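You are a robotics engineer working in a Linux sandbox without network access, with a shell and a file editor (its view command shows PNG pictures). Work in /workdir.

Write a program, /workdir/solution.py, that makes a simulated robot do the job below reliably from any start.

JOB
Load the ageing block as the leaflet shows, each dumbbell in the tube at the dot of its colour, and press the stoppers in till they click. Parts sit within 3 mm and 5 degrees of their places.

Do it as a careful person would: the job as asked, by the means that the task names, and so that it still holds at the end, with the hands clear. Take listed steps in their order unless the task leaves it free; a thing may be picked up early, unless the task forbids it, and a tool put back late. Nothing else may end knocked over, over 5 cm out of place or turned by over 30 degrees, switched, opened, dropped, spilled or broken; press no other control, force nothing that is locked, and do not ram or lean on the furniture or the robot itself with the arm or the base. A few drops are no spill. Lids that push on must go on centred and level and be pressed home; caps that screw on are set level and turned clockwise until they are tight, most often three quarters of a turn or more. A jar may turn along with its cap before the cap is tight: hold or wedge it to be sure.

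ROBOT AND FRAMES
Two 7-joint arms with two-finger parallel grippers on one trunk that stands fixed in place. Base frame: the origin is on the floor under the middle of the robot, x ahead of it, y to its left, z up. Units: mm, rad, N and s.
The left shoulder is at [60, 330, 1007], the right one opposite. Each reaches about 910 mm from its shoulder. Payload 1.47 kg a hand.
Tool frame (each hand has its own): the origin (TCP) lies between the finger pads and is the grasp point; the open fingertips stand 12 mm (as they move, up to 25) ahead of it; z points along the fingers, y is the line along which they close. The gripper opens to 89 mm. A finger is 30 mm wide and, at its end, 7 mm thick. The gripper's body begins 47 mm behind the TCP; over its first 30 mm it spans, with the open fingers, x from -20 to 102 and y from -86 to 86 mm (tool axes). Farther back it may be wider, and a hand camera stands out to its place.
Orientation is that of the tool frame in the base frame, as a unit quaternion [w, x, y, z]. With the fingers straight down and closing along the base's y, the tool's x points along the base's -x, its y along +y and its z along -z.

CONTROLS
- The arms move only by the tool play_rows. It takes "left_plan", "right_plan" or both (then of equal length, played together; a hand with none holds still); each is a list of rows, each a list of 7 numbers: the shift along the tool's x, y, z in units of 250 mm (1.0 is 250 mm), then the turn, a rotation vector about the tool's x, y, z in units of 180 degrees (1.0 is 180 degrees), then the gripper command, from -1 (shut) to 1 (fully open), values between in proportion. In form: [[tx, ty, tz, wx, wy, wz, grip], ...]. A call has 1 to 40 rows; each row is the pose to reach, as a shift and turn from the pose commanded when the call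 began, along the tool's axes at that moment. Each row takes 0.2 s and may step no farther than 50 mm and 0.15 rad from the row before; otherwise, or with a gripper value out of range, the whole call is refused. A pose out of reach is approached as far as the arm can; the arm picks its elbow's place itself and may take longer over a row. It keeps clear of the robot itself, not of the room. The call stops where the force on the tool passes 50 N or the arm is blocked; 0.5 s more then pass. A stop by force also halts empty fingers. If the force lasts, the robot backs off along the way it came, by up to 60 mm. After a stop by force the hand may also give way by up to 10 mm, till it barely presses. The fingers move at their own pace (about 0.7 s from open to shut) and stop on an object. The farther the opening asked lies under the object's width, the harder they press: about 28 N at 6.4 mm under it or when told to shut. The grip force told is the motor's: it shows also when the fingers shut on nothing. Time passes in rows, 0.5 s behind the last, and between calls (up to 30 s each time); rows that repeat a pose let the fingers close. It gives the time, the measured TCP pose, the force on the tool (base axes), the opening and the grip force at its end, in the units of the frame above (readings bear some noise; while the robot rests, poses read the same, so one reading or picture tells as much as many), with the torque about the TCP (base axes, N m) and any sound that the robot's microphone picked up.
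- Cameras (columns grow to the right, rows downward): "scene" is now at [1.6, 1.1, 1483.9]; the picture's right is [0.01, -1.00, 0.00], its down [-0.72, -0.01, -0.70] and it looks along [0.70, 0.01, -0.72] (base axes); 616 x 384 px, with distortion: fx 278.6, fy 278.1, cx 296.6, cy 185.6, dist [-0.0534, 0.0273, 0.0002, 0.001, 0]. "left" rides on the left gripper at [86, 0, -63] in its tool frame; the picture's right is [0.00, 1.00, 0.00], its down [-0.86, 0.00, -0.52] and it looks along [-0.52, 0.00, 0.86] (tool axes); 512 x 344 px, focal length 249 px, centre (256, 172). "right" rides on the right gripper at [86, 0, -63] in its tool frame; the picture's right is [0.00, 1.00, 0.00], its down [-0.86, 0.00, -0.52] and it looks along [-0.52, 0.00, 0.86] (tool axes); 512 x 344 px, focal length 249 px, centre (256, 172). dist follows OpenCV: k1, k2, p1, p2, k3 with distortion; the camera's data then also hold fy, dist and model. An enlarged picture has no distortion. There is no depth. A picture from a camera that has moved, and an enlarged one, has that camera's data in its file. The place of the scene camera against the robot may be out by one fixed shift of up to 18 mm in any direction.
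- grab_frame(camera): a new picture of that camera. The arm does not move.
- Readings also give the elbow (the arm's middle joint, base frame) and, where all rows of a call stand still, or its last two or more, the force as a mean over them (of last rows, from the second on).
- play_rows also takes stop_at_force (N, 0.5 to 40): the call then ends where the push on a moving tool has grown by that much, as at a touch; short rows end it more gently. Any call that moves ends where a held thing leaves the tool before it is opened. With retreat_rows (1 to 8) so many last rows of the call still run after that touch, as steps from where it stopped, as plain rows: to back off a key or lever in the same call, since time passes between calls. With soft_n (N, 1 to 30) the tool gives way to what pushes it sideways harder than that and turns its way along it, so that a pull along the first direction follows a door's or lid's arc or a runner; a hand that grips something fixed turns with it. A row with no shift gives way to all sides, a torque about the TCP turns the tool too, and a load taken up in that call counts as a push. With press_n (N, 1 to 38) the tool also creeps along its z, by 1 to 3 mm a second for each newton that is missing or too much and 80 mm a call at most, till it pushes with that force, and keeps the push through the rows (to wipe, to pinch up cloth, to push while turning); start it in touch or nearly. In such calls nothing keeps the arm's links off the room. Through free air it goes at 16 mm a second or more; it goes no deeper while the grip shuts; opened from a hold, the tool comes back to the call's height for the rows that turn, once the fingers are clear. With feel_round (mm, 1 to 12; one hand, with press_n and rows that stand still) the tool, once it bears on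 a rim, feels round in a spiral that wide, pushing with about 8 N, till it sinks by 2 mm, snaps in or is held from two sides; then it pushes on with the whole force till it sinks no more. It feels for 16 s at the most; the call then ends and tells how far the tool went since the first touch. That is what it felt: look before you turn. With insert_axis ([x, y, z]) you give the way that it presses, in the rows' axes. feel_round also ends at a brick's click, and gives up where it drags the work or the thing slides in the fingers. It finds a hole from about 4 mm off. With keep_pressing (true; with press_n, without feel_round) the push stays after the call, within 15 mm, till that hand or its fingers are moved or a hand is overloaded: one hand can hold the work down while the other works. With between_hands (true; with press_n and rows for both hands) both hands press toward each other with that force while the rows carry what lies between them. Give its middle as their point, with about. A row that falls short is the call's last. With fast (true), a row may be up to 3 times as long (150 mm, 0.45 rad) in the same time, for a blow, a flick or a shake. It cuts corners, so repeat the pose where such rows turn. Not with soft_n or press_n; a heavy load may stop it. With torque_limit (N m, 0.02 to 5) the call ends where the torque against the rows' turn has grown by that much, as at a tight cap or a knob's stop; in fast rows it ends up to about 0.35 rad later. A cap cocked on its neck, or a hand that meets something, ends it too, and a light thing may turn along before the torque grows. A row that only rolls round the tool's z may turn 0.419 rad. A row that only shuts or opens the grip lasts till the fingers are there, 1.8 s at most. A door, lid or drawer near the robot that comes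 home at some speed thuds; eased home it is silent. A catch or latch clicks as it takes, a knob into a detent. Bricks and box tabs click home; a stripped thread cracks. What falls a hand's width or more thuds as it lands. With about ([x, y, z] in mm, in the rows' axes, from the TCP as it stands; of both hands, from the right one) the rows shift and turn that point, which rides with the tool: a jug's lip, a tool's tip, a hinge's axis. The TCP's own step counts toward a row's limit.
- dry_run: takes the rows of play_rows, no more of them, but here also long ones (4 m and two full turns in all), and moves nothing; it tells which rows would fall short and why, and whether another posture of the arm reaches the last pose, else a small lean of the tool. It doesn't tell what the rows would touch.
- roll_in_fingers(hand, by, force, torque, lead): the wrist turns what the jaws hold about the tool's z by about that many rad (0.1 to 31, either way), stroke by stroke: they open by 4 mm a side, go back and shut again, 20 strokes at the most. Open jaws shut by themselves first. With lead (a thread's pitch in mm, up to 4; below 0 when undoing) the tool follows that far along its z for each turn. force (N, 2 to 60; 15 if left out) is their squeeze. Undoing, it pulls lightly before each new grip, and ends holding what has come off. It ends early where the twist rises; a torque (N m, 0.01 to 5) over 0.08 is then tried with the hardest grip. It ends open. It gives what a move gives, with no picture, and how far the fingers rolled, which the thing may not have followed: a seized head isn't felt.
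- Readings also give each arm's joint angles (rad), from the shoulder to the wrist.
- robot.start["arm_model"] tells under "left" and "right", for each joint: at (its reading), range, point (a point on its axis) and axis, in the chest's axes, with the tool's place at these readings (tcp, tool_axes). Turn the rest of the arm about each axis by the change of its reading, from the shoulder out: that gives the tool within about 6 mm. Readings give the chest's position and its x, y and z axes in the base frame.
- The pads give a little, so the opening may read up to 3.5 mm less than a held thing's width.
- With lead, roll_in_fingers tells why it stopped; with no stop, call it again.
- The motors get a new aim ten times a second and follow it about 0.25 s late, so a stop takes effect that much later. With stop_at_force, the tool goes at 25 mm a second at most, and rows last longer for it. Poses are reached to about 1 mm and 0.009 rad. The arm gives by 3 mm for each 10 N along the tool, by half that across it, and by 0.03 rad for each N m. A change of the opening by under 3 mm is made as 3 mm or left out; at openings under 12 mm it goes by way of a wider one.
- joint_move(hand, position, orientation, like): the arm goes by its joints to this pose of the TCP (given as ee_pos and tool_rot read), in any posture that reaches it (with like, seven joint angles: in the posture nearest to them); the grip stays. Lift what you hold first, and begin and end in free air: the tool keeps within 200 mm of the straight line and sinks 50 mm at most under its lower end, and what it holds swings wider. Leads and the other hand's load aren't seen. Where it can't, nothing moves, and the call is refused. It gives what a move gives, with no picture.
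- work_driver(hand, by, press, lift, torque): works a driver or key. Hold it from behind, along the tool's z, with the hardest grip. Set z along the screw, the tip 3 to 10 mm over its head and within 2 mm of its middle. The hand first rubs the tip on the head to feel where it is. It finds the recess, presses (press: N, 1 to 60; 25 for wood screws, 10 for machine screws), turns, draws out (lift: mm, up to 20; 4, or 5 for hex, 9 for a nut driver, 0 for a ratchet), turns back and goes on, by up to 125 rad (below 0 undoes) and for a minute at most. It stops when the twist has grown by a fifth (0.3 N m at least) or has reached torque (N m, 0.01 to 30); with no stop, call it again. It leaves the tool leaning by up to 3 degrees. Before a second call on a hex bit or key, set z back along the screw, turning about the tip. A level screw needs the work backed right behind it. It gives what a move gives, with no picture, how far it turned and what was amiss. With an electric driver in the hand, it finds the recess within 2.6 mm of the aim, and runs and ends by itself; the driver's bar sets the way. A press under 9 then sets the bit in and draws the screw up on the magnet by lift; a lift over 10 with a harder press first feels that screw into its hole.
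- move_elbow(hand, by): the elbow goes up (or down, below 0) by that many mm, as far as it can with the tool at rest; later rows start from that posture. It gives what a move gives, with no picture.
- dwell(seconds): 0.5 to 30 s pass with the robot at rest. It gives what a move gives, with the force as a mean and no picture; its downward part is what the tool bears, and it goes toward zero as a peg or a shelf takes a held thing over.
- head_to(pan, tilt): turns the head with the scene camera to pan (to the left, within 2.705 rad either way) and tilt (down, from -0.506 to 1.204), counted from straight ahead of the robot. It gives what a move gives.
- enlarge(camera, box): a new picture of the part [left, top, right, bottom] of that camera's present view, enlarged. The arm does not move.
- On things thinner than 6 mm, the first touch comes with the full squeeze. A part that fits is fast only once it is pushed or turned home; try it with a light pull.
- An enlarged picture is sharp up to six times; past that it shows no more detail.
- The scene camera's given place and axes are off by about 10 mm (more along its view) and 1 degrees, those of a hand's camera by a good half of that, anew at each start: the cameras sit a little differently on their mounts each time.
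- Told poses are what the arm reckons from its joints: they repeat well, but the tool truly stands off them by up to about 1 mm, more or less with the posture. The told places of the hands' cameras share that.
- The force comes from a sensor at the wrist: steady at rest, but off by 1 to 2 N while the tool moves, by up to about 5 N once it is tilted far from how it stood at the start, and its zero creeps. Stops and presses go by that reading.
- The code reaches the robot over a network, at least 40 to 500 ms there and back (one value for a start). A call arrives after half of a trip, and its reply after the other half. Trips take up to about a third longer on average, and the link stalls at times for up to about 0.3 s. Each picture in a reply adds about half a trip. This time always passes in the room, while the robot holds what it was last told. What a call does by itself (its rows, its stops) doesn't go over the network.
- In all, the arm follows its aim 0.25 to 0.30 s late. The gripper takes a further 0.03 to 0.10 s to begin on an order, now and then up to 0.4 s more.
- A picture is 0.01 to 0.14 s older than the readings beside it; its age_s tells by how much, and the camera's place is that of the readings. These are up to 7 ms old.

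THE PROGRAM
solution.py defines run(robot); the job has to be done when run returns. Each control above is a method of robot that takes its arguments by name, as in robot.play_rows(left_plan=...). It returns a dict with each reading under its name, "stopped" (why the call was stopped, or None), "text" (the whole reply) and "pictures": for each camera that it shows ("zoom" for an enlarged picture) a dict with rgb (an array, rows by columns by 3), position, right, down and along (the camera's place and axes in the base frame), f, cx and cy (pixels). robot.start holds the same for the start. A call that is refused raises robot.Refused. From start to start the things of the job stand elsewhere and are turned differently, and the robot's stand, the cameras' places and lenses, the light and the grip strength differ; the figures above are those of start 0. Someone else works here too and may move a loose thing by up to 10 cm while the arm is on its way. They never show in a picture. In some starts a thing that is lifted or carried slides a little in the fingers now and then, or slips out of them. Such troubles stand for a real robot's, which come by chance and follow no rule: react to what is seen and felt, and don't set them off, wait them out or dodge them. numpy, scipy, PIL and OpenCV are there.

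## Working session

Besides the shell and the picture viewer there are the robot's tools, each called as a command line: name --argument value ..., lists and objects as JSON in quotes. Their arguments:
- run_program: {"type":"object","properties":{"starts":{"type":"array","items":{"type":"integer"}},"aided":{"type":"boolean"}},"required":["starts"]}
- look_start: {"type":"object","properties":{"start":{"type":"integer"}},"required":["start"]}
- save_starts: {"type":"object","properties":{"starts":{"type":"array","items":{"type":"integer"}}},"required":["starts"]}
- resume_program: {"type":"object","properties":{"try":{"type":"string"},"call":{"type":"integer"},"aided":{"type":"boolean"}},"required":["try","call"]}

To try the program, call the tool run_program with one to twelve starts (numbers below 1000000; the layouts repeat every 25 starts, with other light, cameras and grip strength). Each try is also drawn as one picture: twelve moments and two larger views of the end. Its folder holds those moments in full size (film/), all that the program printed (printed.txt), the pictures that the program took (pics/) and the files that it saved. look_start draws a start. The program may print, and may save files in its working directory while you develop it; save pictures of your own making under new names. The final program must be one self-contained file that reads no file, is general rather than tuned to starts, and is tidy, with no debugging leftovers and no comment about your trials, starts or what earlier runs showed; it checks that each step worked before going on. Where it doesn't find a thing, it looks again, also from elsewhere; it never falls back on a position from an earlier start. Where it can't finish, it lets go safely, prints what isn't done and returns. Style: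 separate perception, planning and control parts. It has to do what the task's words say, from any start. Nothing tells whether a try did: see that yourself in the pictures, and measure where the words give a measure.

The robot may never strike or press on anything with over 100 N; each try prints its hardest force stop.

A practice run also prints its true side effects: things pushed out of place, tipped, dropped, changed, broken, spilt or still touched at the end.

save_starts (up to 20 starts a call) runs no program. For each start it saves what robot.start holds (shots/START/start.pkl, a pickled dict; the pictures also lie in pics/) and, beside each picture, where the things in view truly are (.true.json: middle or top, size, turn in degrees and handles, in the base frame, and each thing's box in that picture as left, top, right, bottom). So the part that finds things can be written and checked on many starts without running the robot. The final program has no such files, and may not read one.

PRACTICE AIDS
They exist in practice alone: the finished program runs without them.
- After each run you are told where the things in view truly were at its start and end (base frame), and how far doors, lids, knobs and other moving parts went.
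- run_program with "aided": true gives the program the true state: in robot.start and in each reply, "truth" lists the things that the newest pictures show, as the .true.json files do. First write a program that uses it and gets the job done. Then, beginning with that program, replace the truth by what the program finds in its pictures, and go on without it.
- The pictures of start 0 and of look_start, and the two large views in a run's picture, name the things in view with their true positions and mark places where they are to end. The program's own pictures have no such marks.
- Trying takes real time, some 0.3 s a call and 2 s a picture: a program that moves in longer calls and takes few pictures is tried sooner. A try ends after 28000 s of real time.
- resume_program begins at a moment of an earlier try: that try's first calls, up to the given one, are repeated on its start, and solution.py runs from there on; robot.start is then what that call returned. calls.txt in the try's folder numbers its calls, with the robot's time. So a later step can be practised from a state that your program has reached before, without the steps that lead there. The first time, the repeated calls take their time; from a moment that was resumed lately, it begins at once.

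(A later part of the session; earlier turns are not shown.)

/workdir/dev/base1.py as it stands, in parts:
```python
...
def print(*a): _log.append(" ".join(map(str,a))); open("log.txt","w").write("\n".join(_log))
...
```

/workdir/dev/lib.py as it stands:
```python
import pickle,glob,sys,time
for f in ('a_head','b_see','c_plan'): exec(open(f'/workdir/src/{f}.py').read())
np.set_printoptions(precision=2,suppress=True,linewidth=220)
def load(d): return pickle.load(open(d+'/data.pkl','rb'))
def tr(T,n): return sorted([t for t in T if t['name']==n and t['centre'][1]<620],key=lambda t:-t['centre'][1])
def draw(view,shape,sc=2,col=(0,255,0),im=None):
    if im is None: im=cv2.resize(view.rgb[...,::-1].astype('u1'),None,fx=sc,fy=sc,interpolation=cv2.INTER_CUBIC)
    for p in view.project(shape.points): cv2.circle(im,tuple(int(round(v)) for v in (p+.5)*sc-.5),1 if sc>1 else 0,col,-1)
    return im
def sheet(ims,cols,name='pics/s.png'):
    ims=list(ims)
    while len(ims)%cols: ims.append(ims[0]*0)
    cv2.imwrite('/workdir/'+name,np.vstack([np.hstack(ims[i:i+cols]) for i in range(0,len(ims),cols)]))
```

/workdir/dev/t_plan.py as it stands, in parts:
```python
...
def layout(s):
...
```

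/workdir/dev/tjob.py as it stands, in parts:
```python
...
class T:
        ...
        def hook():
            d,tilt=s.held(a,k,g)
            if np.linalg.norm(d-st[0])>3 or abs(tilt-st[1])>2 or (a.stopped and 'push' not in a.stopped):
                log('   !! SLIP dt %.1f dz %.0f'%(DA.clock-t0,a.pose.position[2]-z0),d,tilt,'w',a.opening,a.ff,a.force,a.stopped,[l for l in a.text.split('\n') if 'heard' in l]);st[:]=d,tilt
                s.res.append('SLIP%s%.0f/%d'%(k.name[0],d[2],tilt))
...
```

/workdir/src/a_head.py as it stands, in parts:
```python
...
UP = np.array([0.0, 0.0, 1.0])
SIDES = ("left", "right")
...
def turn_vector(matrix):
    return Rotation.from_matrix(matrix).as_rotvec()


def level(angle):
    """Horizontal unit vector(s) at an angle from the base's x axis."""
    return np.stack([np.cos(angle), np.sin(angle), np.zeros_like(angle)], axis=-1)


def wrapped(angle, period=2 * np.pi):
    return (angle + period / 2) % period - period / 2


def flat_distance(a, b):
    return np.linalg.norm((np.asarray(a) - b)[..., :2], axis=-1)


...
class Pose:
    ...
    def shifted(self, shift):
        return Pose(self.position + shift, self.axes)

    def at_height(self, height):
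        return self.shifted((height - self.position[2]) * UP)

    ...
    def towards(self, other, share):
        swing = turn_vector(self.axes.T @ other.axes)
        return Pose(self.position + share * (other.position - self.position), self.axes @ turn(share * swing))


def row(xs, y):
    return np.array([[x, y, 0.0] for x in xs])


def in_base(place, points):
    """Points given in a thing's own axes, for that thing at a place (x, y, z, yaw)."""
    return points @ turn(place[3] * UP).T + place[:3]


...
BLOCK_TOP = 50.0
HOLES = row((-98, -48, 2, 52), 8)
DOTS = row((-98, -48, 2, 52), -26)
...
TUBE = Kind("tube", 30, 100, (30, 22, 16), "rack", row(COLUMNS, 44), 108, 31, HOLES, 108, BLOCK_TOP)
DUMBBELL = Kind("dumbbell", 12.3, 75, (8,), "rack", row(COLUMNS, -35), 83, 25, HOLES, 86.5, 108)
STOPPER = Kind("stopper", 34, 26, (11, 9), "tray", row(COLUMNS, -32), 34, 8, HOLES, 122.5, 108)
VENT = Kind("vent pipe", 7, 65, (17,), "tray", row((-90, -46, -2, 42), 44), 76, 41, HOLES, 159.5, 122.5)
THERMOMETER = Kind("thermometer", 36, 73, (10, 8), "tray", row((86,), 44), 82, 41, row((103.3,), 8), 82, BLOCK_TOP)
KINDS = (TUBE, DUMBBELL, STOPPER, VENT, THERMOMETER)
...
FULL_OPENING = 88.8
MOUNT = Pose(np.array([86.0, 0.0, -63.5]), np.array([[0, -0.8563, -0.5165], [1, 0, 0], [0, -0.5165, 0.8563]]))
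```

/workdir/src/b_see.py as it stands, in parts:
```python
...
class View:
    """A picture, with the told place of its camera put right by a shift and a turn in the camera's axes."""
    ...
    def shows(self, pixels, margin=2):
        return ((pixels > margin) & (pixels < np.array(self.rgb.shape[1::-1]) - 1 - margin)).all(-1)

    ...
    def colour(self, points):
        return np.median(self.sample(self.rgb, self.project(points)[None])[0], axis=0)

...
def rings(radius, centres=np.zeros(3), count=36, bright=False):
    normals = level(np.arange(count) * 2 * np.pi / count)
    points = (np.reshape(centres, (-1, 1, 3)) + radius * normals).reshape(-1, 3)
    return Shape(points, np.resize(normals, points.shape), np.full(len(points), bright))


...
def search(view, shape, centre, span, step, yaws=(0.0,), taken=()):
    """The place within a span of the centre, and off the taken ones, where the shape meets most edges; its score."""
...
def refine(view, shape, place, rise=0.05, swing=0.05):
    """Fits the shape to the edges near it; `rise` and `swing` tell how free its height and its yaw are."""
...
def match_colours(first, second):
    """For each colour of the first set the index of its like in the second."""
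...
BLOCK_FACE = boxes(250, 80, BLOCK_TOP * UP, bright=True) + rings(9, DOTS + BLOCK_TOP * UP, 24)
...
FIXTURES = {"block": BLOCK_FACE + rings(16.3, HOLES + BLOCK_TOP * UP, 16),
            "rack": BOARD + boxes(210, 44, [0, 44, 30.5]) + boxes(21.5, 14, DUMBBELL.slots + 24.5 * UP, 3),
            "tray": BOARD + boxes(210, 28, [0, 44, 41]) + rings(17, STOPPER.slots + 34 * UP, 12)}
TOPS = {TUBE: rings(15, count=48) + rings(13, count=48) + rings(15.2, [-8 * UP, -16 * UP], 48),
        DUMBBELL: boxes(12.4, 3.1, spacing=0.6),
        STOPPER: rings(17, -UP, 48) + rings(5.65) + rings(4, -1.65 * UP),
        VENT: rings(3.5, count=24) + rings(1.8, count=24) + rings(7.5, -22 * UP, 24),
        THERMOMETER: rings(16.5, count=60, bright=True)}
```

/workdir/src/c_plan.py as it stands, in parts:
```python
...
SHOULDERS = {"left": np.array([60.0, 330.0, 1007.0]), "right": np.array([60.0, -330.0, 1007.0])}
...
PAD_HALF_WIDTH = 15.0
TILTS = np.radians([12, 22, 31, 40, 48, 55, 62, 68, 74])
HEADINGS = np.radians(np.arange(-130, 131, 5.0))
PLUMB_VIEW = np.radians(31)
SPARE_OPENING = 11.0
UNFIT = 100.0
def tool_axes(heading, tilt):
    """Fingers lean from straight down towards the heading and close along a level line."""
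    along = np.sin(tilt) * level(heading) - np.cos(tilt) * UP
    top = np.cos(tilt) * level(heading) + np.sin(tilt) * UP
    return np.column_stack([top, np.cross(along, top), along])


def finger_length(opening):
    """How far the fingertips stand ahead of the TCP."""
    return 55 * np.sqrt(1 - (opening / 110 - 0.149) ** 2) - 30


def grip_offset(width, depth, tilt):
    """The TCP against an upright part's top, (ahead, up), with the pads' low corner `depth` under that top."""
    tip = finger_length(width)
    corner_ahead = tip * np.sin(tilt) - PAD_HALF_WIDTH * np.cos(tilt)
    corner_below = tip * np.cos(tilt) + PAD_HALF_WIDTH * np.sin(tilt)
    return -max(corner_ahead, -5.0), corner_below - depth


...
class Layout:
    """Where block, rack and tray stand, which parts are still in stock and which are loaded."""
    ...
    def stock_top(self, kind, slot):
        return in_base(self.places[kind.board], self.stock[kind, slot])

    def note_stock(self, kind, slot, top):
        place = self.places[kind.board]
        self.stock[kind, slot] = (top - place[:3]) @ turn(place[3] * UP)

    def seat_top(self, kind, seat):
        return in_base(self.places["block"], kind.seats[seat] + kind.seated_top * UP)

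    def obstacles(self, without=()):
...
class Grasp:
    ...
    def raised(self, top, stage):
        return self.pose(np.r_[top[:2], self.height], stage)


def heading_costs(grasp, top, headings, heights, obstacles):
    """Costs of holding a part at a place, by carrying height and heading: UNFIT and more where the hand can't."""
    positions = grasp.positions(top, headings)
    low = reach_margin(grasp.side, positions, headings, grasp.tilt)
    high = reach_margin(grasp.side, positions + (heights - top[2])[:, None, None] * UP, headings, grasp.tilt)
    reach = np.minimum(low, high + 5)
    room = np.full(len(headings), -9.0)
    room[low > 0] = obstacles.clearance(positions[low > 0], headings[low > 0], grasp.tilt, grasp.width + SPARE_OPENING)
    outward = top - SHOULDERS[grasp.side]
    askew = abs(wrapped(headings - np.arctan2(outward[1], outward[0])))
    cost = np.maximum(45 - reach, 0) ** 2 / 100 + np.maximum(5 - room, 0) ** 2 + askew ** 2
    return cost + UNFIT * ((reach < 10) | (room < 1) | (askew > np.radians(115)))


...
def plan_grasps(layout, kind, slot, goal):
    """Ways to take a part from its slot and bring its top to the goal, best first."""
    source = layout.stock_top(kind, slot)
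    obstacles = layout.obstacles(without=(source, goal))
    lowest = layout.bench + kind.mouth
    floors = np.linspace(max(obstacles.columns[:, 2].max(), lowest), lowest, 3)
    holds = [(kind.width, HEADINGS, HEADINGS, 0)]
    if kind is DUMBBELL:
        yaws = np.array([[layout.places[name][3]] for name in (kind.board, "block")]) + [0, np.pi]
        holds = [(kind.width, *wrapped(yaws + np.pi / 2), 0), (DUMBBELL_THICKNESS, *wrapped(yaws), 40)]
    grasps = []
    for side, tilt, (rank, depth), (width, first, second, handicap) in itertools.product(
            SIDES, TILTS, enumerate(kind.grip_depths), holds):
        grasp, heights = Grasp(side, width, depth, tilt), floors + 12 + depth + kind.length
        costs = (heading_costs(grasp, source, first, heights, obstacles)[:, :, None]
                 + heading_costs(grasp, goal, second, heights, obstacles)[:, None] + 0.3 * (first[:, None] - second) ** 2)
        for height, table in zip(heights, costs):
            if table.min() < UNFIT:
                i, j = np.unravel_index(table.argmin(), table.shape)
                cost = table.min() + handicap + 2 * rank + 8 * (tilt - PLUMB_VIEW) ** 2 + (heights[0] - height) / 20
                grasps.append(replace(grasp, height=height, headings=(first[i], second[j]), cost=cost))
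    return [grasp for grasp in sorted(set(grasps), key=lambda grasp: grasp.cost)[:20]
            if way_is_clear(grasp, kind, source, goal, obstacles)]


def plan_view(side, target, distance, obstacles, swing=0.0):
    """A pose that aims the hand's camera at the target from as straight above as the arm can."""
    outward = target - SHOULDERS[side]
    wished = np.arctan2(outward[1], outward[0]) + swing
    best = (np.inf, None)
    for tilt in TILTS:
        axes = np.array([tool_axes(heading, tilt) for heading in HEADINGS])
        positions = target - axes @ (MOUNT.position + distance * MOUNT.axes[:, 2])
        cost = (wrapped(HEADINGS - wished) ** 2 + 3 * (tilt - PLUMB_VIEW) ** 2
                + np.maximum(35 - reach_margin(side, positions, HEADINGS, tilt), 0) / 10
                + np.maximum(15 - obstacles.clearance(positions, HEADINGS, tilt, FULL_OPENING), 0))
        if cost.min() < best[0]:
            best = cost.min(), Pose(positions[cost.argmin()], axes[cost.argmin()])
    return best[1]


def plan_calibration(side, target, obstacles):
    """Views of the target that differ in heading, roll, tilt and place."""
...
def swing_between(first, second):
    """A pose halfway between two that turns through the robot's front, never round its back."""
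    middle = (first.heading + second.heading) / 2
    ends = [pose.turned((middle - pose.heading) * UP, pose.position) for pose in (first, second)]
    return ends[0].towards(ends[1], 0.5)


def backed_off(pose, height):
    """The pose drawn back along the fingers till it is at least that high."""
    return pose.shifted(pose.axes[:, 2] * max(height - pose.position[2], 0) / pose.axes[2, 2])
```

```bash
cd /workdir && python3 - <<'E'
p='/workdir/src/c_plan.py';s=open(p).read()
s=s.replace("def heading_costs(grasp, top, headings, heights, obstacles):","def heading_costs(grasp, top, spare, headings, heights, obstacles):")
s=s.replace("grasp.tilt, grasp.width + SPARE_OPENING)","grasp.tilt, grasp.width + spare)")
s=s.replace('''        costs = (heading_costs(grasp, source, first, heights, obstacles)[:, :, None]
                 + heading_costs(grasp, goal, second, heights, obstacles)[:, None] + 0.3 * (first[:, None] - second) ** 2)
''','''        costs = (heading_costs(grasp, source, SPARE_TO_TAKE, first, heights, obstacles)[:, :, None]
                 + heading_costs(grasp, goal, SPARE_TO_LEAVE, second, heights, obstacles)[:, None]
                 + 0.3 * (first[:, None] - second) ** 2)
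''')
s=s.replace("SPARE_OPENING = 11.0","SPARE_TO_TAKE, SPARE_TO_LEAVE = 11.0, 4.0")
open(p,'w').write(s)
E
cat > dev/t_th.py <<'E'
exec(open('dev/lib.py').read())
for x,y in ((610,-50),(610,160),(675,-50),(675,60),(675,160)):
  o=[]
  for yaw in range(-60,121,15):
    l=Layout({'block':np.r_[x,y,830,np.radians(yaw)],'rack':np.r_[660,y+290,830,-1.57],'tray':np.r_[660,y-290,830,-1.57]})
    l.stock={k:v for k,v in l.stock.items() if k[0] is THERMOMETER};l.loaded={(k,j) for k in KINDS[:4] for j in range(4)}
    g=plan_grasps(l,THERMOMETER,0,l.seat_top(THERMOMETER,0))
    o.append(f"{yaw}:"+(f"{g[0].side[0]}{np.degrees(g[0].tilt):.0f}h{np.degrees(g[0].headings[1]):.0f}c{g[0].cost:.0f}" if g else 'NONE'))
  print(x,y,*o)
E
python3 dev/t_th.py
```

```text
610 -50 -60:r40h90c3 -45:r55h90c4 -30:r68h85c5 -15:r12h20c7 0:r12h30c11 15:r12h45c15 30:NONE 45:NONE 60:r74h-45c14 75:r68h-40c5 90:r62h-35c4 105:r48h-40c3 120:r40h-30c2
610 160 -60:r48h85c2 -45:r62h80c3 -30:r68h85c5 -15:r74h90c11 0:NONE 15:l74h-90c8 30:l68h-85c5 45:l55h-90c4 60:l55h-80c3 75:l55h-65c3 90:l55h-50c2 105:l55h-35c2 120:l55h-20c2
675 -50 -60:r55h80c3 -45:r62h80c4 -30:r74h80c6 -15:r74h85c20 0:NONE 15:NONE 30:NONE 45:NONE 60:NONE 75:r74h-30c7 90:r62h-30c4 105:r55h-35c3 120:r40h-30c2
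675 60 -60:r55h80c3 -45:r62h75c4 -30:r74h80c6 -15:r74h85c25 0:NONE 15:NONE 30:NONE 45:NONE 60:NONE 75:NONE 90:r74h-15c7 105:r62h-15c4 120:r55h-15c3
675 160 -60:r62h65c3 -45:r68h70c4 -30:r74h75c8 -15:NONE 0:NONE 15:l74h-85c26 30:l74h-80c6 45:l62h-80c4 60:l55h-80c3 75:l55h-65c3 90:l55h-50c2 105:l55h-35c2 120:l55h-20c2
```

```bash
cd /workdir && python3 - <<'E'
p='/workdir/src/c_plan.py';s=open(p).read()
s=s.replace("(reach < 10)","(reach < 5)").replace("62, 68, 74])","62, 68, 74, 80])")
s=s.replace('''def plan_view(''','''def plan_order(layout):
    """The leaflet's order; the thermometer comes earlier only where the loaded tubes would shut the hand out."""
    others = KINDS[:-1]
    for count in range(len(others), -1, -1):
        loaded = set(itertools.product(others[:count], range(len(HOLES))))
        then = replace(layout, loaded=loaded, stock={part: top for part, top in layout.stock.items() if part not in loaded})
        if plan_grasps(then, THERMOMETER, 0, layout.seat_top(THERMOMETER, 0)):
            return others[:count] + (THERMOMETER,) + others[count:]
    return KINDS


def plan_view(''')
open(p,'w').write(s)
E
cat > src/d_ctrl.py <<'E'


# ------------------------------------------------------------------- control

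READY_POSTURE = [0.0, -0.3, 0.0, 1.3, 0.0, 1.0, 0.0]
PARKED = {side: Pose(np.array([430.0, y, 1170.0]), tool_axes(0.0, PLUMB_VIEW)) for side, y in zip(SIDES, (380, -380))}
MOST_ROWS = 40


class Setback(Exception):
    """A step didn't work out; it may be tried again."""


class Arm:
    """One arm with its gripper and camera: moves in base coordinates and keeps the latest readings."""

    def __init__(self, robot, side):
        self.robot, self.side = robot, side
        self.note(robot.start)
        self.grip = self.opening
        self.correction = np.zeros(6)

    def note(self, reply):
        w, x, y, z = reply[f"{self.side}_tool_rot"]
        self.pose = Pose(np.array(reply[f"{self.side}_ee_pos"], float), Rotation.from_quat([x, y, z, w]).as_matrix())
        self.force = np.array(reply.get(f"{self.side}_mean force", reply[f"{self.side}_contact_force"]), float)
        self.opening = reply[f"{self.side}_opening"]
        self.text = reply.get("text", "")
        self.stopped = reply.get("stopped")

    def rows(self, path):
        command = float(np.clip(2 * self.grip / FULL_OPENING - 1, -1, 1))
        return {f"{self.side}_plan": [[*(self.pose.axes.T @ (pose.position - self.pose.position) / 250).tolist(),
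                                       *(turn_vector(self.pose.axes.T @ pose.axes) / np.pi).tolist(), command]
                                      for pose in path]}

    def play(self, path, **options):
        self.note(self.robot.play_rows(**self.rows(path), **options))
        return not self.stopped and "out of reach" not in self.text

    def can_follow(self, path):
        return "fall short" not in self.robot.dry_run(**self.rows(path))["text"]

    def move(self, goal, step=35.0, **options):
        """Goes to a pose on a straight line; False if the arm was stopped or fell short."""
        while True:
            angle = np.linalg.norm(turn_vector(self.pose.axes.T @ goal.axes))
            count = int(max(np.linalg.norm(goal.position - self.pose.position) / step, angle / 0.13)) + 1
            path = [self.pose.towards(goal, (k + 1) / count) for k in range(min(count, MOST_ROWS))]
            arrived = self.play(path, **options)
            if count <= MOST_ROWS or not arrived:
                return arrived

    def go(self, *poses, **options):
        for pose in poses:
            if not self.move(pose, **options):
                raise Setback(self.stopped or "the arm fell short")

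    def settle(self, pose):
        """Goes to a pose and takes up what the arm then stands off it."""
        for _ in range(4):
            if (np.linalg.norm(pose.position - self.pose.position) < 0.35
                    and np.linalg.norm(turn_vector(self.pose.axes.T @ pose.axes)) < 0.004):
                break
            self.go(pose)

    def feel_down(self, goal, force):
        """Sinks slowly until it is at the goal or meets something; tells how far above the goal it ends."""
        self.move(goal, step=2.5, stop_at_force=force)
        return self.pose.position[2] - goal.position[2]

    def set_grip(self, opening):
        self.grip = opening
        self.play([self.pose])

    def rest_force(self):
        self.play([self.pose] * 3)
        return self.force

    def park(self):
        """Draws back to the side, in the posture from which the bench is easiest to reach."""
        self.move(backed_off(self.pose, 1080))
        self.grip = FULL_OPENING
        self.move(swing_between(self.pose, PARKED[self.side]))
        self.move(PARKED[self.side])
        self.unfold()

    def unfold(self):
        x, y, z, w = Rotation.from_matrix(PARKED[self.side].axes).as_quat().tolist()
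        self.note(self.robot.joint_move(hand=self.side, position=PARKED[self.side].position.tolist(),
                                        orientation=[w, x, y, z], like=READY_POSTURE))

    def look(self):
        reply = self.robot.grab_frame(camera=self.side)
        self.note(reply)
        return View(reply["pictures"][self.side], self.correction)

    def look_closely(self, point, size):
        """An enlarged picture of about that many mm round a point."""
        seen = (point - self.pose.position - self.pose.axes @ MOUNT.position) @ self.pose.axes @ MOUNT.axes
        half = np.clip(size / 2 / seen[2] * FOCAL, 29, FRAME[1] / 2 - 1) * FRAME / FRAME[1]
        middle = np.clip(seen[:2] / seen[2] * FOCAL + FRAME / 2, half, FRAME - half)
        reply = self.robot.enlarge(camera=self.side, box=np.r_[middle - half, middle + half].tolist())
        self.note(reply)
        return View(reply["pictures"]["zoom"], self.correction)
E
cat >> src/a_head.py <<'E'
FOCAL, FRAME = 249.0, np.array([512.0, 344.0])
E
cat > src/e_job.py <<'E'


BENCH_GUESS = np.array([640.0, 0.0, 830.0])
ALL_ROUND = np.radians(np.arange(0, 360, 2.5))
ATTEMPTS = 4


class Job:
    """Surveys the bench and loads the block part by part."""

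    def __init__(self, robot):
        self.arms = {side: Arm(robot, side) for side in SIDES}
        self.layout = Layout()
        self.dumbbell_slots = []

    # ---- finding things

    def survey(self):
        for arm in self.arms.values():
            arm.unfold()
        self.find_block()
        benches = [self.calibrate(arm) for arm in self.arms.values()]
        self.layout.places["block"][2] = np.mean(benches)
        for name in ("tray", "rack"):
            self.find_board(name)
        self.read_colours()

    def find_block(self):
        for side, y in (("left", 110), ("right", -110), ("left", 300), ("right", -300)):
            arm = self.arms[side]
            arm.move(Pose(np.array([590.0, y, 1200.0]), tool_axes(-0.3 * np.sign(y), PLUMB_VIEW)))
            view = arm.look()
            place, score = max((search(view, FIXTURES["block"], BENCH_GUESS + [0, y, z], 240, 3, ALL_ROUND)
                                for z in (-20, 0, 20)), key=lambda found: found[1])
            if score > 0.65:
                self.layout.places["block"] = place
                if side != SIDES[0]:
                    arm.park()
                return
            arm.park()
        raise Setback("the block wasn't found")

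    def calibrate(self, arm):
        """Finds how the hand's camera sits on its mount, from views of the block; gives the bench's height."""
        for _ in range(ATTEMPTS):
            place, views, places = self.layout.places["block"], [], []
            for pose in plan_calibration(arm.side, place[:3] + BLOCK_TOP * UP, self.layout.obstacles()):
                arm.move(pose)
                arm.rest_force()
                view = arm.look()
                rough, score = search(view, FIXTURES["block"], place[:3], 30, 2, place[3] + np.radians(np.arange(-6, 7, 2)))
                seen, share = refine(view, BLOCK_FACE, rough, rise=15)
                if share > 0.6:
                    views.append(view)
                    places.append(seen)
            arm.park()
            if len(views) >= 6:
                arm.correction, self.layout.places["block"], misfit = calibrate(views, places)
                log('cal', arm.side, len(views), arm.correction[:3], arm.correction[3:] * 1e3, self.layout.places["block"], '%.2f' % misfit)
                if misfit < 0.25:
                    return self.layout.places["block"][2]
            self.find_block()
        raise Setback("the cameras couldn't be calibrated")

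    def scan(self, arm, name, spot):
        """Looks down on a spot and seeks a fixture in all that the picture shows."""
        arm.move(plan_view(arm.side, spot + BLOCK_TOP * UP, 290, self.layout.obstacles()))
        view = arm.look()
        rough, score = search(view, FIXTURES[name], spot, 150, 3, ALL_ROUND)
        place, share = refine(view, FIXTURES[name], rough)
        log('scan', name, place, '%.2f %.2f' % (score, share))
        rivals = [search(view, shape, place[:3], 6, 3, [place[3]])[1] for other, shape in FIXTURES.items() if other != name]
        return place if score > max(0.5, *rivals) and share > 0.55 else None

    def find_board(self, name):
        block = self.layout.places["block"]
        usual = 1 if name == "rack" else -1
        for offset in usual * np.array([280, 180, 400, -280]):
            arm = self.arms["left" if offset > 0 else "right"]
            place = self.scan(arm, name, np.array([BENCH_GUESS[0], block[1] + offset, block[2]]))
            if place is not None:
                place = self.scan(arm, name, place[:3])
            if place is not None:
                self.layout.places[name] = place
                if name == "rack":
                    self.rack_view = arm.look()
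                arm.park()
                return
            arm.park()
        raise Setback(f"the {name} wasn't found")

    def read_colours(self):
        arm = self.arms["left"]
        block = self.layout.places["block"]
        arm.move(plan_view(arm.side, block[:3] + BLOCK_TOP * UP, 260, self.layout.obstacles()))
        view = arm.look()
        dots = [view.colour(in_base(block, rings(4, dot + BLOCK_TOP * UP).points)) for dot in DOTS]
        tabs = [self.rack_view.colour(in_base(self.layout.places["rack"], row(np.linspace(-4, 4, 9), 0) + self.layout.stock[DUMBBELL, slot]))
                for slot in range(4)]
        self.dumbbell_slots = match_colours(dots, tabs)
        log('colours', self.dumbbell_slots, *dots, *tabs)
        arm.park()

    def track(self, arm, name):
        """Measures a fixture anew from where the hand is; seeks it if it has been moved."""
        known, view = self.layout.places[name], arm.look()
        rough, score = search(view, FIXTURES[name], known[:3], 6, 1.5, known[3] + np.radians([-2, 0, 2]))
        place, share = refine(view, FIXTURES[name], rough)
        log('  track', name, place - known, '%.2f %.2f' % (score, share))
        if share > 0.15 and flat_distance(place, known[:3][:2]) < 6 if False else share > 0.15:
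            self.layout.places[name] = place

    def locate(self, arm, kind, top, yaw, span):
        """The top of a part near where it is expected, or None."""
        view = arm.look_closely(top, 2 * span + kind.width + 25)
        rough, score = search(view, TOPS[kind], top, span, 0.4, [yaw])
        place, share = refine(view, TOPS[kind], rough, swing=0.001)
        log('  locate', kind.name, place[:3] - top, '%.2f %.2f' % (score, share))
        return place[:3] if score > 0.42 else None

    # ---- moving parts

    def choose(self, kind, slots, goal):
        """The slot and grasp that suit best, among those that the arm can really follow."""
        options = [(grasp, slot) for slot in slots for grasp in plan_grasps(self.layout, kind, slot, goal)]
        for grasp, slot in sorted(options, key=lambda option: option[0].cost)[:30]:
            source = self.layout.stock_top(kind, slot)
            start, end = grasp.raised(source, 0), grasp.raised(goal, 1)
            entry = backed_off(start, 1060)
            if self.arms[grasp.side].can_follow([swing_between(PARKED[grasp.side], entry), entry, start, grasp.pose(source, 0), start,
                                                 swing_between(start, end), end, grasp.pose(goal, 1), end]):
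                log(kind.name, slot, f"{grasp.side} t{np.degrees(grasp.tilt):.0f} h{np.degrees(grasp.headings[0]):.0f}>{np.degrees(grasp.headings[1]):.0f} c{grasp.cost:.0f} w{grasp.width} z{grasp.height:.0f}")
                return slot, grasp
            log('  dry run failed', grasp)
        raise Setback("no way to reach it")

    def pick(self, arm, grasp, kind, slot):
        top = self.layout.stock_top(kind, slot)
        entry = backed_off(grasp.raised(top, 0), 1060)
        arm.grip = FULL_OPENING
        arm.go(swing_between(arm.pose, entry), entry)
        self.track(arm, kind.board)
        top = self.layout.stock_top(kind, slot)
        arm.grip = grasp.width + SPARE_TO_TAKE
        if entry.position[2] > grasp.raised(top, 0).position[2] + 1:
            arm.go(grasp.raised(top, 0))
        arm.go(grasp.pose(top + (grasp.depth + 25) * UP, 0))
        top = self.locate(arm, kind, top, self.layout.places[kind.board][3], 6)
        if top is None:
            raise Setback("it isn't in its place")
        self.layout.note_stock(kind, slot, top)
        arm.settle(grasp.pose(top + (grasp.depth + 4) * UP, 0))
        if arm.feel_down(grasp.pose(top, 0), 5) > 2:
            arm.go(grasp.raised(top, 0))
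            raise Setback("the fingers met something")
        arm.settle(grasp.pose(top, 0))
        arm.set_grip(grasp.width - 4 if kind is STOPPER else max(grasp.width - 7, 0))
        self.check_hold(arm, grasp)
        arm.go(grasp.pose(top + (kind.holder_top - kind.stock_top + kind.length + 12) * UP, 0), step=4)
        arm.go(grasp.raised(top, 0), step=20)
        self.check_hold(arm, grasp)

    def check_hold(self, arm, grasp):
        if not max(grasp.width - 3, 1.5) < arm.opening < grasp.width + 1.5:
            raise Setback("it isn't in the fingers")

    def carry(self, arm, grasp, goal):
        end = grasp.raised(goal, 1)
        arm.go(swing_between(arm.pose, end), end, step=30)
        self.check_hold(arm, grasp)
        self.track(arm, "block")

    def insert(self, arm, grasp, kind, top, stage, mouth):
        """Lowers the held part into its seat, and feels round for the opening where it lands on the rim."""
        above = np.r_[top[:2], mouth + kind.length + grasp.depth]
        for radius, angle in [(0, 0)] + list(itertools.product((2, 4), np.arange(6) * np.pi / 3)):
            offset = radius * level(float(angle))
            arm.settle(grasp.pose(above + offset, stage))
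            for force in (4, 8):
                short = arm.feel_down(grasp.pose(top + offset, stage), force)
                log('  insert', radius, force, '%.1f' % short, arm.force)
                if short < 2:
                    return
            self.check_hold(arm, grasp)
            if short < grasp.depth - 2:
                return
        arm.go(grasp.raised(top, stage))
        raise Setback("it didn't go in")

    def release(self, arm, grasp):
        arm.set_grip(max(grasp.width + SPARE_TO_LEAVE, 12.5))
        arm.go(arm.pose.shifted((grasp.depth + 12) * UP), step=8)

    def press(self, arm, grasp, top):
        """Presses a stopper home with the corners of the fingertips, straight down."""
        arm.set_grip(14)
        tip = finger_length(14)
        corner = tool_axes(grasp.headings[1], grasp.tilt) @ [-PAD_HALF_WIDTH, 0, tip]
        start = Pose(top + 3 * UP - corner, tool_axes(grasp.headings[1], grasp.tilt))
        arm.settle(start)
        zero, shift, total = arm.rest_force(), -6 * UP, np.zeros(3)
        for _ in range(14):
            arm.play([arm.pose.shifted(shift / 2)] + [arm.pose.shifted(shift)] * 3)
            clicked, force, total = "snap" in arm.text, arm.force - zero, total + shift
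            if clicked or force[2] > 36 or arm.pose.position[2] < start.position[2] - 10:
                break
            drift = force * [0.5, 0.5, 0]
            shift = (total * [1, 1, 0] + drift) * 4.5 / max(-total[2] - 2, 3.5) + drift - 4.5 * UP
        log('  press', clicked, force)
        arm.play([arm.pose.shifted(-total * k / 8) for k in range(1, 9)])
        arm.go(start.shifted(15 * UP))
        return clicked

    def goal(self, kind, seat):
        top = self.layout.seat_top(kind, seat)
        if kind is DUMBBELL:
            top[2] = self.layout.bench + kind.mouth + 2 + kind.grip_depths[0]
        return top

    def load(self, kind, seat):
        slots = [self.dumbbell_slots[seat]] if kind is DUMBBELL else [slot for other, slot in self.layout.stock if other is kind]
        slot, grasp = self.choose(kind, slots, self.goal(kind, seat))
        arm = self.arms[grasp.side]
        self.debug = arm, grasp, kind, seat
        try:
            self.pick(arm, grasp, kind, slot)
            self.carry(arm, grasp, self.goal(kind, seat))
            top = self.goal(kind, seat)
            self.insert(arm, grasp, kind, top, 1, self.layout.bench + kind.mouth)
            if kind is DUMBBELL:
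                arm.settle(grasp.pose(top, 1))
                arm.rest_force()
            self.release(arm, grasp)
            del self.layout.stock[kind, slot]
            self.layout.loaded.add((kind, seat))
            if kind is STOPPER:
                self.press(arm, grasp, top)
            self.inspect(arm, grasp, kind, seat)
        finally:
            if arm.grip < grasp.width:
                arm.set_grip(grasp.width + SPARE_TO_LEAVE)
            arm.move(arm.pose.at_height(max(arm.pose.position[2], grasp.raised(self.goal(kind, seat), 1).position[2])))
            arm.park()

    def inspect(self, arm, grasp, kind, seat):
        top = self.layout.seat_top(kind, seat)
        if kind is DUMBBELL:
            pose = arm.pose.shifted(10 * UP)
            arm.go(pose)
            arm.grip = 50
            arm.go(pose.shifted((top - pose.position - pose.axes @ MOUNT.position) * [1, 1, 0]))
            arm.rest_force()
        self.locate(arm, kind, top, self.layout.places["block"][3], 12 if kind is DUMBBELL else 6)

    def run(self):
        self.survey()
        for kind in plan_order(self.layout):
            shoulder = SHOULDERS["left" if kind.board == "rack" else "right"]
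            for seat in sorted(range(len(kind.seats)), key=lambda k: -flat_distance(self.layout.seat_top(kind, k), shoulder)):
                for _ in range(ATTEMPTS):
                    try:
                        self.load(kind, seat)
                        break
                    except Setback as setback:
                        log('!! SETBACK', kind.name, seat, setback)
                        RES.append(f'SB({kind.name[:4]}{seat}:{str(setback)[:25]})')
                        if (kind, seat) in self.layout.loaded:
                            break
E
cat > dev/hook.py <<'E'

# ---- dev instrumentation (truth only used for logging)
import pickle,time,traceback,zlib
np.set_printoptions(precision=2,suppress=True,linewidth=220)
_logf=open('log.txt','w');RES=[];G={'truth':[],'clock':0,'job':None,'snaps':[]}
def log(*a): _logf.write('%6.1f '%G['clock']+' '.join(map(str,a))+'\n');_logf.flush()
NAMES={TUBE:'ageing tube',DUMBBELL:'small dumbbell',STOPPER:'stopper',VENT:'vent pipe',THERMOMETER:'dial thermometer'}
def near(kind,X):
    t=[t for t in G['truth'] if t['name']==NAMES[kind]]
    return min(t,key=lambda t:np.linalg.norm(np.array(t['centre'])-X)) if t else None
_note=Arm.note
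def note(s,reply):
    _note(s,reply);G['truth']=reply.get('truth') or G['truth'];G['clock']=reply['clock'];s.q=reply[s.side+'_joint angles']
    h=[l for l in s.text.split('\n') if 'heard' in l]
    if h and 'snap' not in h[0]: log('   HEARD',h);RES.append('heard')
    if s.stopped and 'push' not in s.stopped: log('   STOPPED',s.stopped,s.pose.position,s.q)
    if 'out of reach' in s.text: log('   SHORT',s.pose.position,s.q)
    if 'pictures' in reply and reply['pictures'] and G['job'] and KEEP:
        for k,p in reply['pictures'].items():
            q=dict(p);q['rgb']=cv2.imencode('.png',p['rgb'])[1]
            G['snaps'].append(dict(clock=G['clock'],pic=q,side=s.side,corr=getattr(s,'correction',None),truth=G['truth'],pose=(s.pose.position,s.pose.axes),w=s.opening,places={k:v.copy() for k,v in G['job'].layout.places.items()},tag=G.get('tag','')))
Arm.note=note
KEEP=True
def held(tag):
    arm,g,kind,seat=G['job'].debug
    a,u=grip_offset(g.width,g.depth,g.tilt);c=arm.pose.position-a*level(arm.pose.heading)-(u+kind.length/2)*UP;t=near(kind,c)
    if t:
        d=np.array(t['centre'])-c
        if np.linalg.norm(d)<45 or tag!='carry': log('  held',tag,d,t['tilt'],'w',arm.opening)
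        if 3.5<np.linalg.norm(d)<45 or t['tilt']>3: RES.append('slid(%s%.0f/%d)'%(kind.name[:4],d[2],t['tilt']))
def wrap(name,before=None,after=None):
    f=getattr(Job,name)
    def g(s,*a,**k):
        old=G.get('tag','');G['tag']=old+'/'+name+''.join(':'+x.name[:4] for x in a if isinstance(x,Kind) and name=='load')
        try:
            if before: before(s,*a)
            r=f(s,*a,**k)
            if after: after(s,*a)
            return r
        finally: G['tag']=old
    setattr(Job,name,g)
def placed(s,arm,g,kind,seat):
    c=s.layout.seat_top(kind,seat)-kind.length/2*UP;t=near(kind,c)
    if t:
        log('  placed',np.array(t['centre'])-c,t['tilt'],'yaw %.0f'%wrapped(t['yaw']-np.degrees(s.layout.places['block'][3]),180))
        if kind is DUMBBELL: RES.append('%s%d'%('F' if g.width==3 else 'E',t['tilt']))
wrap('carry',after=lambda *a:held('carry'));wrap('inspect',after=placed)
for n in ('load','pick','track','locate','scan','calibrate'): wrap(n)
def run(robot):
    job=G['job']=Job(robot);t0=time.time()
    try: job.run()
    except Exception as e: log(traceback.format_exc());print('EXC',repr(e)[:80])
    pickle.dump(G['snaps'],open('snaps.pkl','wb'))
    print(*RES,'n=%d t=%.0f'%(len(job.layout.loaded),G['clock']))
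E
cat > mk.sh <<'E'
#!/bin/sh
cd /workdir; cat src/a_head.py src/b_see.py src/c_plan.py src/d_ctrl.py src/e_job.py dev/hook.py $1 > solution.py; python3 -m py_compile solution.py
E
chmod +x mk.sh; sed -i 's/        if share > 0.15 and flat.*/        if share > 0.15:/' src/e_job.py; ./mk.sh; df -h /workdir | tail -1
```

```text
/dev/vda        252G  2.2G   79G   3% /
```

run_program --starts '[34,30]' --aided true

```text
start 34: the program ran to its end; ended at 11 s after 4 calls; force stops 0; side effects: none; picture: runs/018_start34/film.png
truly, at the start (base frame, mm): ageing block middle [644.0, 140.0, 855.0], turned -90.0 degrees; ageing tube middle [652.0, 520.0, 888.0], turned -71.0 degrees; small dumbbell middle [612.0, 392.0, 875.0], turned -71.0 degrees; vent pipe middle [695.0, -49.0, 873.0], turned -102.0 degrees; ageing tube middle [669.0, 469.0, 888.0], turned -71.0 degrees; small dumbbell middle [577.0, 494.0, 875.0], turned -71.0 degrees; vent pipe middle [686.0, -92.0, 873.0], turned -102.0 degrees; ageing tube middle [687.0, 418.0, 888.0], turned -71.0 degrees; small dumbbell middle [630.0, 341.0, 875.0], turned -71.0 degrees; vent pipe middle [677.0, -135.0, 873.0], turned -102.0 degrees; ageing tube middle [704.0, 367.0, 888.0], turned -71.0 degrees; vent pipe middle [668.0, -178.0, 873.0], turned -102.0 degrees; dial thermometer middle [659.0, -222.0, 875.0], turned -102.0 degrees; stopper middle [619.0, -42.0, 851.0], turned -102.0 degrees; stopper middle [608.0, -95.0, 851.0], turned -102.0 degrees; stopper middle [597.0, -148.0, 851.0], turned -102.0 degrees
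truly, at the end (base frame, mm): ageing block middle [644.0, 140.0, 855.0], turned -90.0 degrees; ageing tube middle [652.0, 520.0, 888.0], turned -71.0 degrees; small dumbbell middle [612.0, 392.0, 875.0], turned -71.0 degrees; vent pipe middle [695.0, -49.0, 873.0], turned -102.0 degrees; ageing tube middle [669.0, 469.0, 888.0], turned -71.0 degrees; small dumbbell middle [577.0, 494.0, 875.0], turned -71.0 degrees; vent pipe middle [686.0, -92.0, 873.0], turned -102.0 degrees; ageing tube middle [687.0, 418.0, 888.0], turned -71.0 degrees; small dumbbell middle [630.0, 341.0, 875.0], turned -71.0 degrees; vent pipe middle [677.0, -135.0, 873.0], turned -102.0 degrees; ageing tube middle [704.0, 367.0, 888.0], turned -71.0 degrees; small dumbbell middle [594.0, 443.0, 875.0], turned -71.0 degrees; vent pipe middle [668.0, -178.0, 873.0], turned -102.0 degrees; dial thermometer middle [659.0, -222.0, 875.0], turned -102.0 degrees; stopper middle [619.0, -42.0, 851.0], turned -102.0 degrees; stopper middle [608.0, -95.0, 851.0], turned -102.0 degrees
EXC KeyError('left_tool_rot')
n=0 t=10

start 30: the program ran to its end; ended at 10 s after 4 calls; force stops 0; side effects: none; picture: runs/018_start30/film.png
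truly, at the start (base frame, mm): ageing block middle [677.0, 44.0, 855.0], turned -85.0 degrees; ageing tube middle [647.0, 435.0, 888.0], turned -85.0 degrees; small dumbbell middle [578.0, 321.0, 875.0], turned -85.0 degrees; ageing tube middle [651.0, 382.0, 888.0], turned -85.0 degrees; small dumbbell middle [568.0, 428.0, 875.0], turned -85.0 degrees; ageing tube middle [656.0, 328.0, 888.0], turned -85.0 degrees; small dumbbell middle [583.0, 267.0, 875.0], turned -85.0 degrees; ageing tube middle [661.0, 274.0, 888.0], turned -85.0 degrees; small dumbbell middle [573.0, 374.0, 875.0], turned -85.0 degrees; vent pipe middle [734.0, -266.0, 873.0], turned -65.0 degrees; dial thermometer middle [753.0, -307.0, 875.0], turned -65.0 degrees; stopper middle [636.0, -236.0, 851.0], turned -65.0 degrees; stopper middle [659.0, -285.0, 851.0], turned -65.0 degrees; stopper middle [682.0, -334.0, 851.0], turned -65.0 degrees
truly, at the end (base frame, mm): ageing block middle [677.0, 44.0, 855.0], turned -85.0 degrees; ageing tube middle [647.0, 435.0, 888.0], turned -85.0 degrees; vent pipe middle [679.0, -146.0, 873.0], turned -65.0 degrees; ageing tube middle [651.0, 382.0, 888.0], turned -85.0 degrees; small dumbbell middle [568.0, 428.0, 875.0], turned -85.0 degrees; vent pipe middle [697.0, -186.0, 873.0], turned -65.0 degrees; ageing tube middle [656.0, 328.0, 888.0], turned -85.0 degrees; small dumbbell middle [583.0, 267.0, 875.0], turned -85.0 degrees; vent pipe middle [716.0, -226.0, 873.0], turned -65.0 degrees; ageing tube middle [661.0, 274.0, 888.0], turned -85.0 degrees; small dumbbell middle [573.0, 374.0, 875.0], turned -85.0 degrees; vent pipe middle [734.0, -266.0, 873.0], turned -65.0 degrees; dial thermometer middle [753.0, -307.0, 875.0], turned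 -65.0 degrees; stopper middle [613.0, -187.0, 851.0], turned -65.0 degrees; stopper middle [636.0, -236.0, 851.0], turned -65.0 degrees; stopper middle [659.0, -285.0, 851.0], turned -65.0 degrees
EXC KeyError('left_tool_rot')
n=0 t=10
```

```bash
cd /workdir && python3 - <<'E'
p='/workdir/src/d_ctrl.py';s=open(p).read()
s=s.replace('''        reply = self.robot.grab_frame(camera=self.side)
        self.note(reply)
        return View(reply["pictures"][self.side], self.correction)''','''        return View(self.robot.grab_frame(camera=self.side)["pictures"][self.side], self.correction)''')
s=s.replace('''.tolist())
        self.note(reply)
        return View(reply["pictures"]["zoom"]''','''.tolist())
        return View(reply["pictures"]["zoom"]''')
open(p,'w').write(s)
p='/workdir/dev/hook.py';s=open(p).read()
a=s.index("    if 'pictures' in reply");b=s.index("Arm.note=note")
s=s[:a]+s[b:]
s=s.replace("KEEP=True\n",'''class Spy:
    def __init__(s,r): s._r=r
    def __getattr__(s,n):
        f=getattr(s._r,n)
        if n not in('grab_frame','enlarge'): return f
        def g(**k):
            reply=f(**k);a=G['job'].arms[k['camera']];G['truth']=reply.get('truth') or G['truth']
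            for p in reply['pictures'].values():
                q=dict(p);q['rgb']=cv2.imencode('.png',p['rgb'])[1]
                G['snaps'].append(dict(clock=G['clock'],pic=q,side=a.side,corr=a.correction,truth=G['truth'],pose=(a.pose.position,a.pose.axes),w=a.opening,places={k:v.copy() for k,v in G['job'].layout.places.items()},tag=G.get('tag','')))
            return reply
        return g
''').replace("Job(robot);t0","Job(Spy(robot));t0")
open(p,'w').write(s)
E
./mk.sh
```

```text
(no output)
```

run_program --starts '[34,30]' --aided true

```text
start 34: the program ran to its end; ended at 1157 s after 747 calls; force stops 0; side effects: none; picture: runs/019_start34/film.png
truly, at the start (base frame, mm): ageing block middle [644.0, 140.0, 855.0], turned -90.0 degrees; ageing tube middle [652.0, 520.0, 888.0], turned -71.0 degrees; small dumbbell middle [612.0, 392.0, 875.0], turned -71.0 degrees; vent pipe middle [695.0, -49.0, 873.0], turned -102.0 degrees; ageing tube middle [669.0, 469.0, 888.0], turned -71.0 degrees; small dumbbell middle [577.0, 494.0, 875.0], turned -71.0 degrees; vent pipe middle [686.0, -92.0, 873.0], turned -102.0 degrees; ageing tube middle [687.0, 418.0, 888.0], turned -71.0 degrees; small dumbbell middle [630.0, 341.0, 875.0], turned -71.0 degrees; vent pipe middle [677.0, -135.0, 873.0], turned -102.0 degrees; ageing tube middle [704.0, 367.0, 888.0], turned -71.0 degrees; vent pipe middle [668.0, -178.0, 873.0], turned -102.0 degrees; dial thermometer middle [659.0, -222.0, 875.0], turned -102.0 degrees; stopper middle [619.0, -42.0, 851.0], turned -102.0 degrees; stopper middle [608.0, -95.0, 851.0], turned -102.0 degrees; stopper middle [597.0, -148.0, 851.0], turned -102.0 degrees
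truly, at the end (base frame, mm): ageing block middle [644.0, 140.0, 855.0], turned -90.0 degrees; ageing tube middle [652.0, 138.0, 888.0], turned -91.0 degrees; vent pipe middle [652.0, 239.0, 956.0], turned -90.0 degrees; ageing tube middle [653.0, 189.0, 888.0], turned -91.0 degrees; vent pipe middle [658.0, 187.0, 874.0], turned -97.0 degrees; ageing tube middle [652.0, 238.0, 888.0], turned -45.0 degrees; vent pipe middle [652.0, 138.0, 956.0], turned -91.0 degrees; ageing tube middle [652.0, 88.0, 888.0], turned -72.0 degrees; small dumbbell middle [657.0, 87.0, 879.0], turned -90.0 degrees; vent pipe middle [653.0, 88.0, 920.0], turned -139.0 degrees; dial thermometer middle [651.0, 38.0, 875.0], turned -60.0 degrees; stopper middle [652.0, 138.0, 939.0], turned -97.0 degrees; stopper middle [608.0, -95.0, 851.0], turned -102.0 degrees; stopper middle [578.0, -194.0, 851.0], turned -108.0 degrees; stopper middle [652.0, 238.0, 939.0], turned -72.0 degrees; parts board middle [636.0, 429.0, 845.0], turned -71.0 degrees
E7 E7 E7 E6 SB(stop1:it isn't in its place) SB(stop1:it isn't in its place) SB(stop1:it isn't in its place) SB(stop1:it isn't in its place) SB(stop3:it isn't in its place) SB(stop3:it isn't in its place) SB(stop3:it isn't in its place) SB(stop3:it isn't in its place) n=15 t=1157

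start 30: the program ran to its end; ended at 1005 s after 757 calls; force stops 0; side effects: none; picture: runs/019_start30/film.png
truly, at the start (base frame, mm): ageing block middle [677.0, 44.0, 855.0], turned -85.0 degrees; ageing tube middle [647.0, 435.0, 888.0], turned -85.0 degrees; small dumbbell middle [578.0, 321.0, 875.0], turned -85.0 degrees; ageing tube middle [651.0, 382.0, 888.0], turned -85.0 degrees; small dumbbell middle [568.0, 428.0, 875.0], turned -85.0 degrees; ageing tube middle [656.0, 328.0, 888.0], turned -85.0 degrees; small dumbbell middle [583.0, 267.0, 875.0], turned -85.0 degrees; ageing tube middle [661.0, 274.0, 888.0], turned -85.0 degrees; small dumbbell middle [573.0, 374.0, 875.0], turned -85.0 degrees; vent pipe middle [734.0, -266.0, 873.0], turned -65.0 degrees; dial thermometer middle [753.0, -307.0, 875.0], turned -65.0 degrees; stopper middle [636.0, -236.0, 851.0], turned -65.0 degrees; stopper middle [659.0, -285.0, 851.0], turned -65.0 degrees; stopper middle [682.0, -334.0, 851.0], turned -65.0 degrees
truly, at the end (base frame, mm): ageing block middle [677.0, 44.0, 855.0], turned -85.0 degrees; ageing tube middle [685.0, 42.0, 888.0], turned -133.0 degrees; vent pipe middle [677.0, 142.0, 956.0], turned -49.0 degrees; ageing tube middle [690.0, -7.0, 888.0], turned -110.0 degrees; vent pipe middle [681.0, 93.0, 956.0], turned -49.0 degrees; ageing tube middle [681.0, 93.0, 888.0], turned -145.0 degrees; ageing tube middle [676.0, 142.0, 888.0], turned -126.0 degrees; small dumbbell middle [695.0, -6.0, 879.0], turned -85.0 degrees; dial thermometer middle [695.0, -57.0, 875.0], turned -15.0 degrees; stopper middle [676.0, 142.0, 939.0], turned -45.0 degrees; stopper middle [681.0, 93.0, 939.0], turned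 -60.0 degrees; stopper middle [690.0, -7.0, 939.0], turned -23.0 degrees; stopper middle [686.0, 42.0, 939.0], turned 9.0 degrees; parts board middle [610.0, 351.0, 845.0], turned -85.0 degrees; parts board middle [676.0, -244.0, 850.0], turned -65.0 degrees
truly, parts that move: third island drawer slides from 0 (shut) to 360 (open) mm: 0 at the start, 0 to 0 on the way, 0 at the end
E0 E0 E0 E6 slid(vent3/0) n=17 t=1004
```

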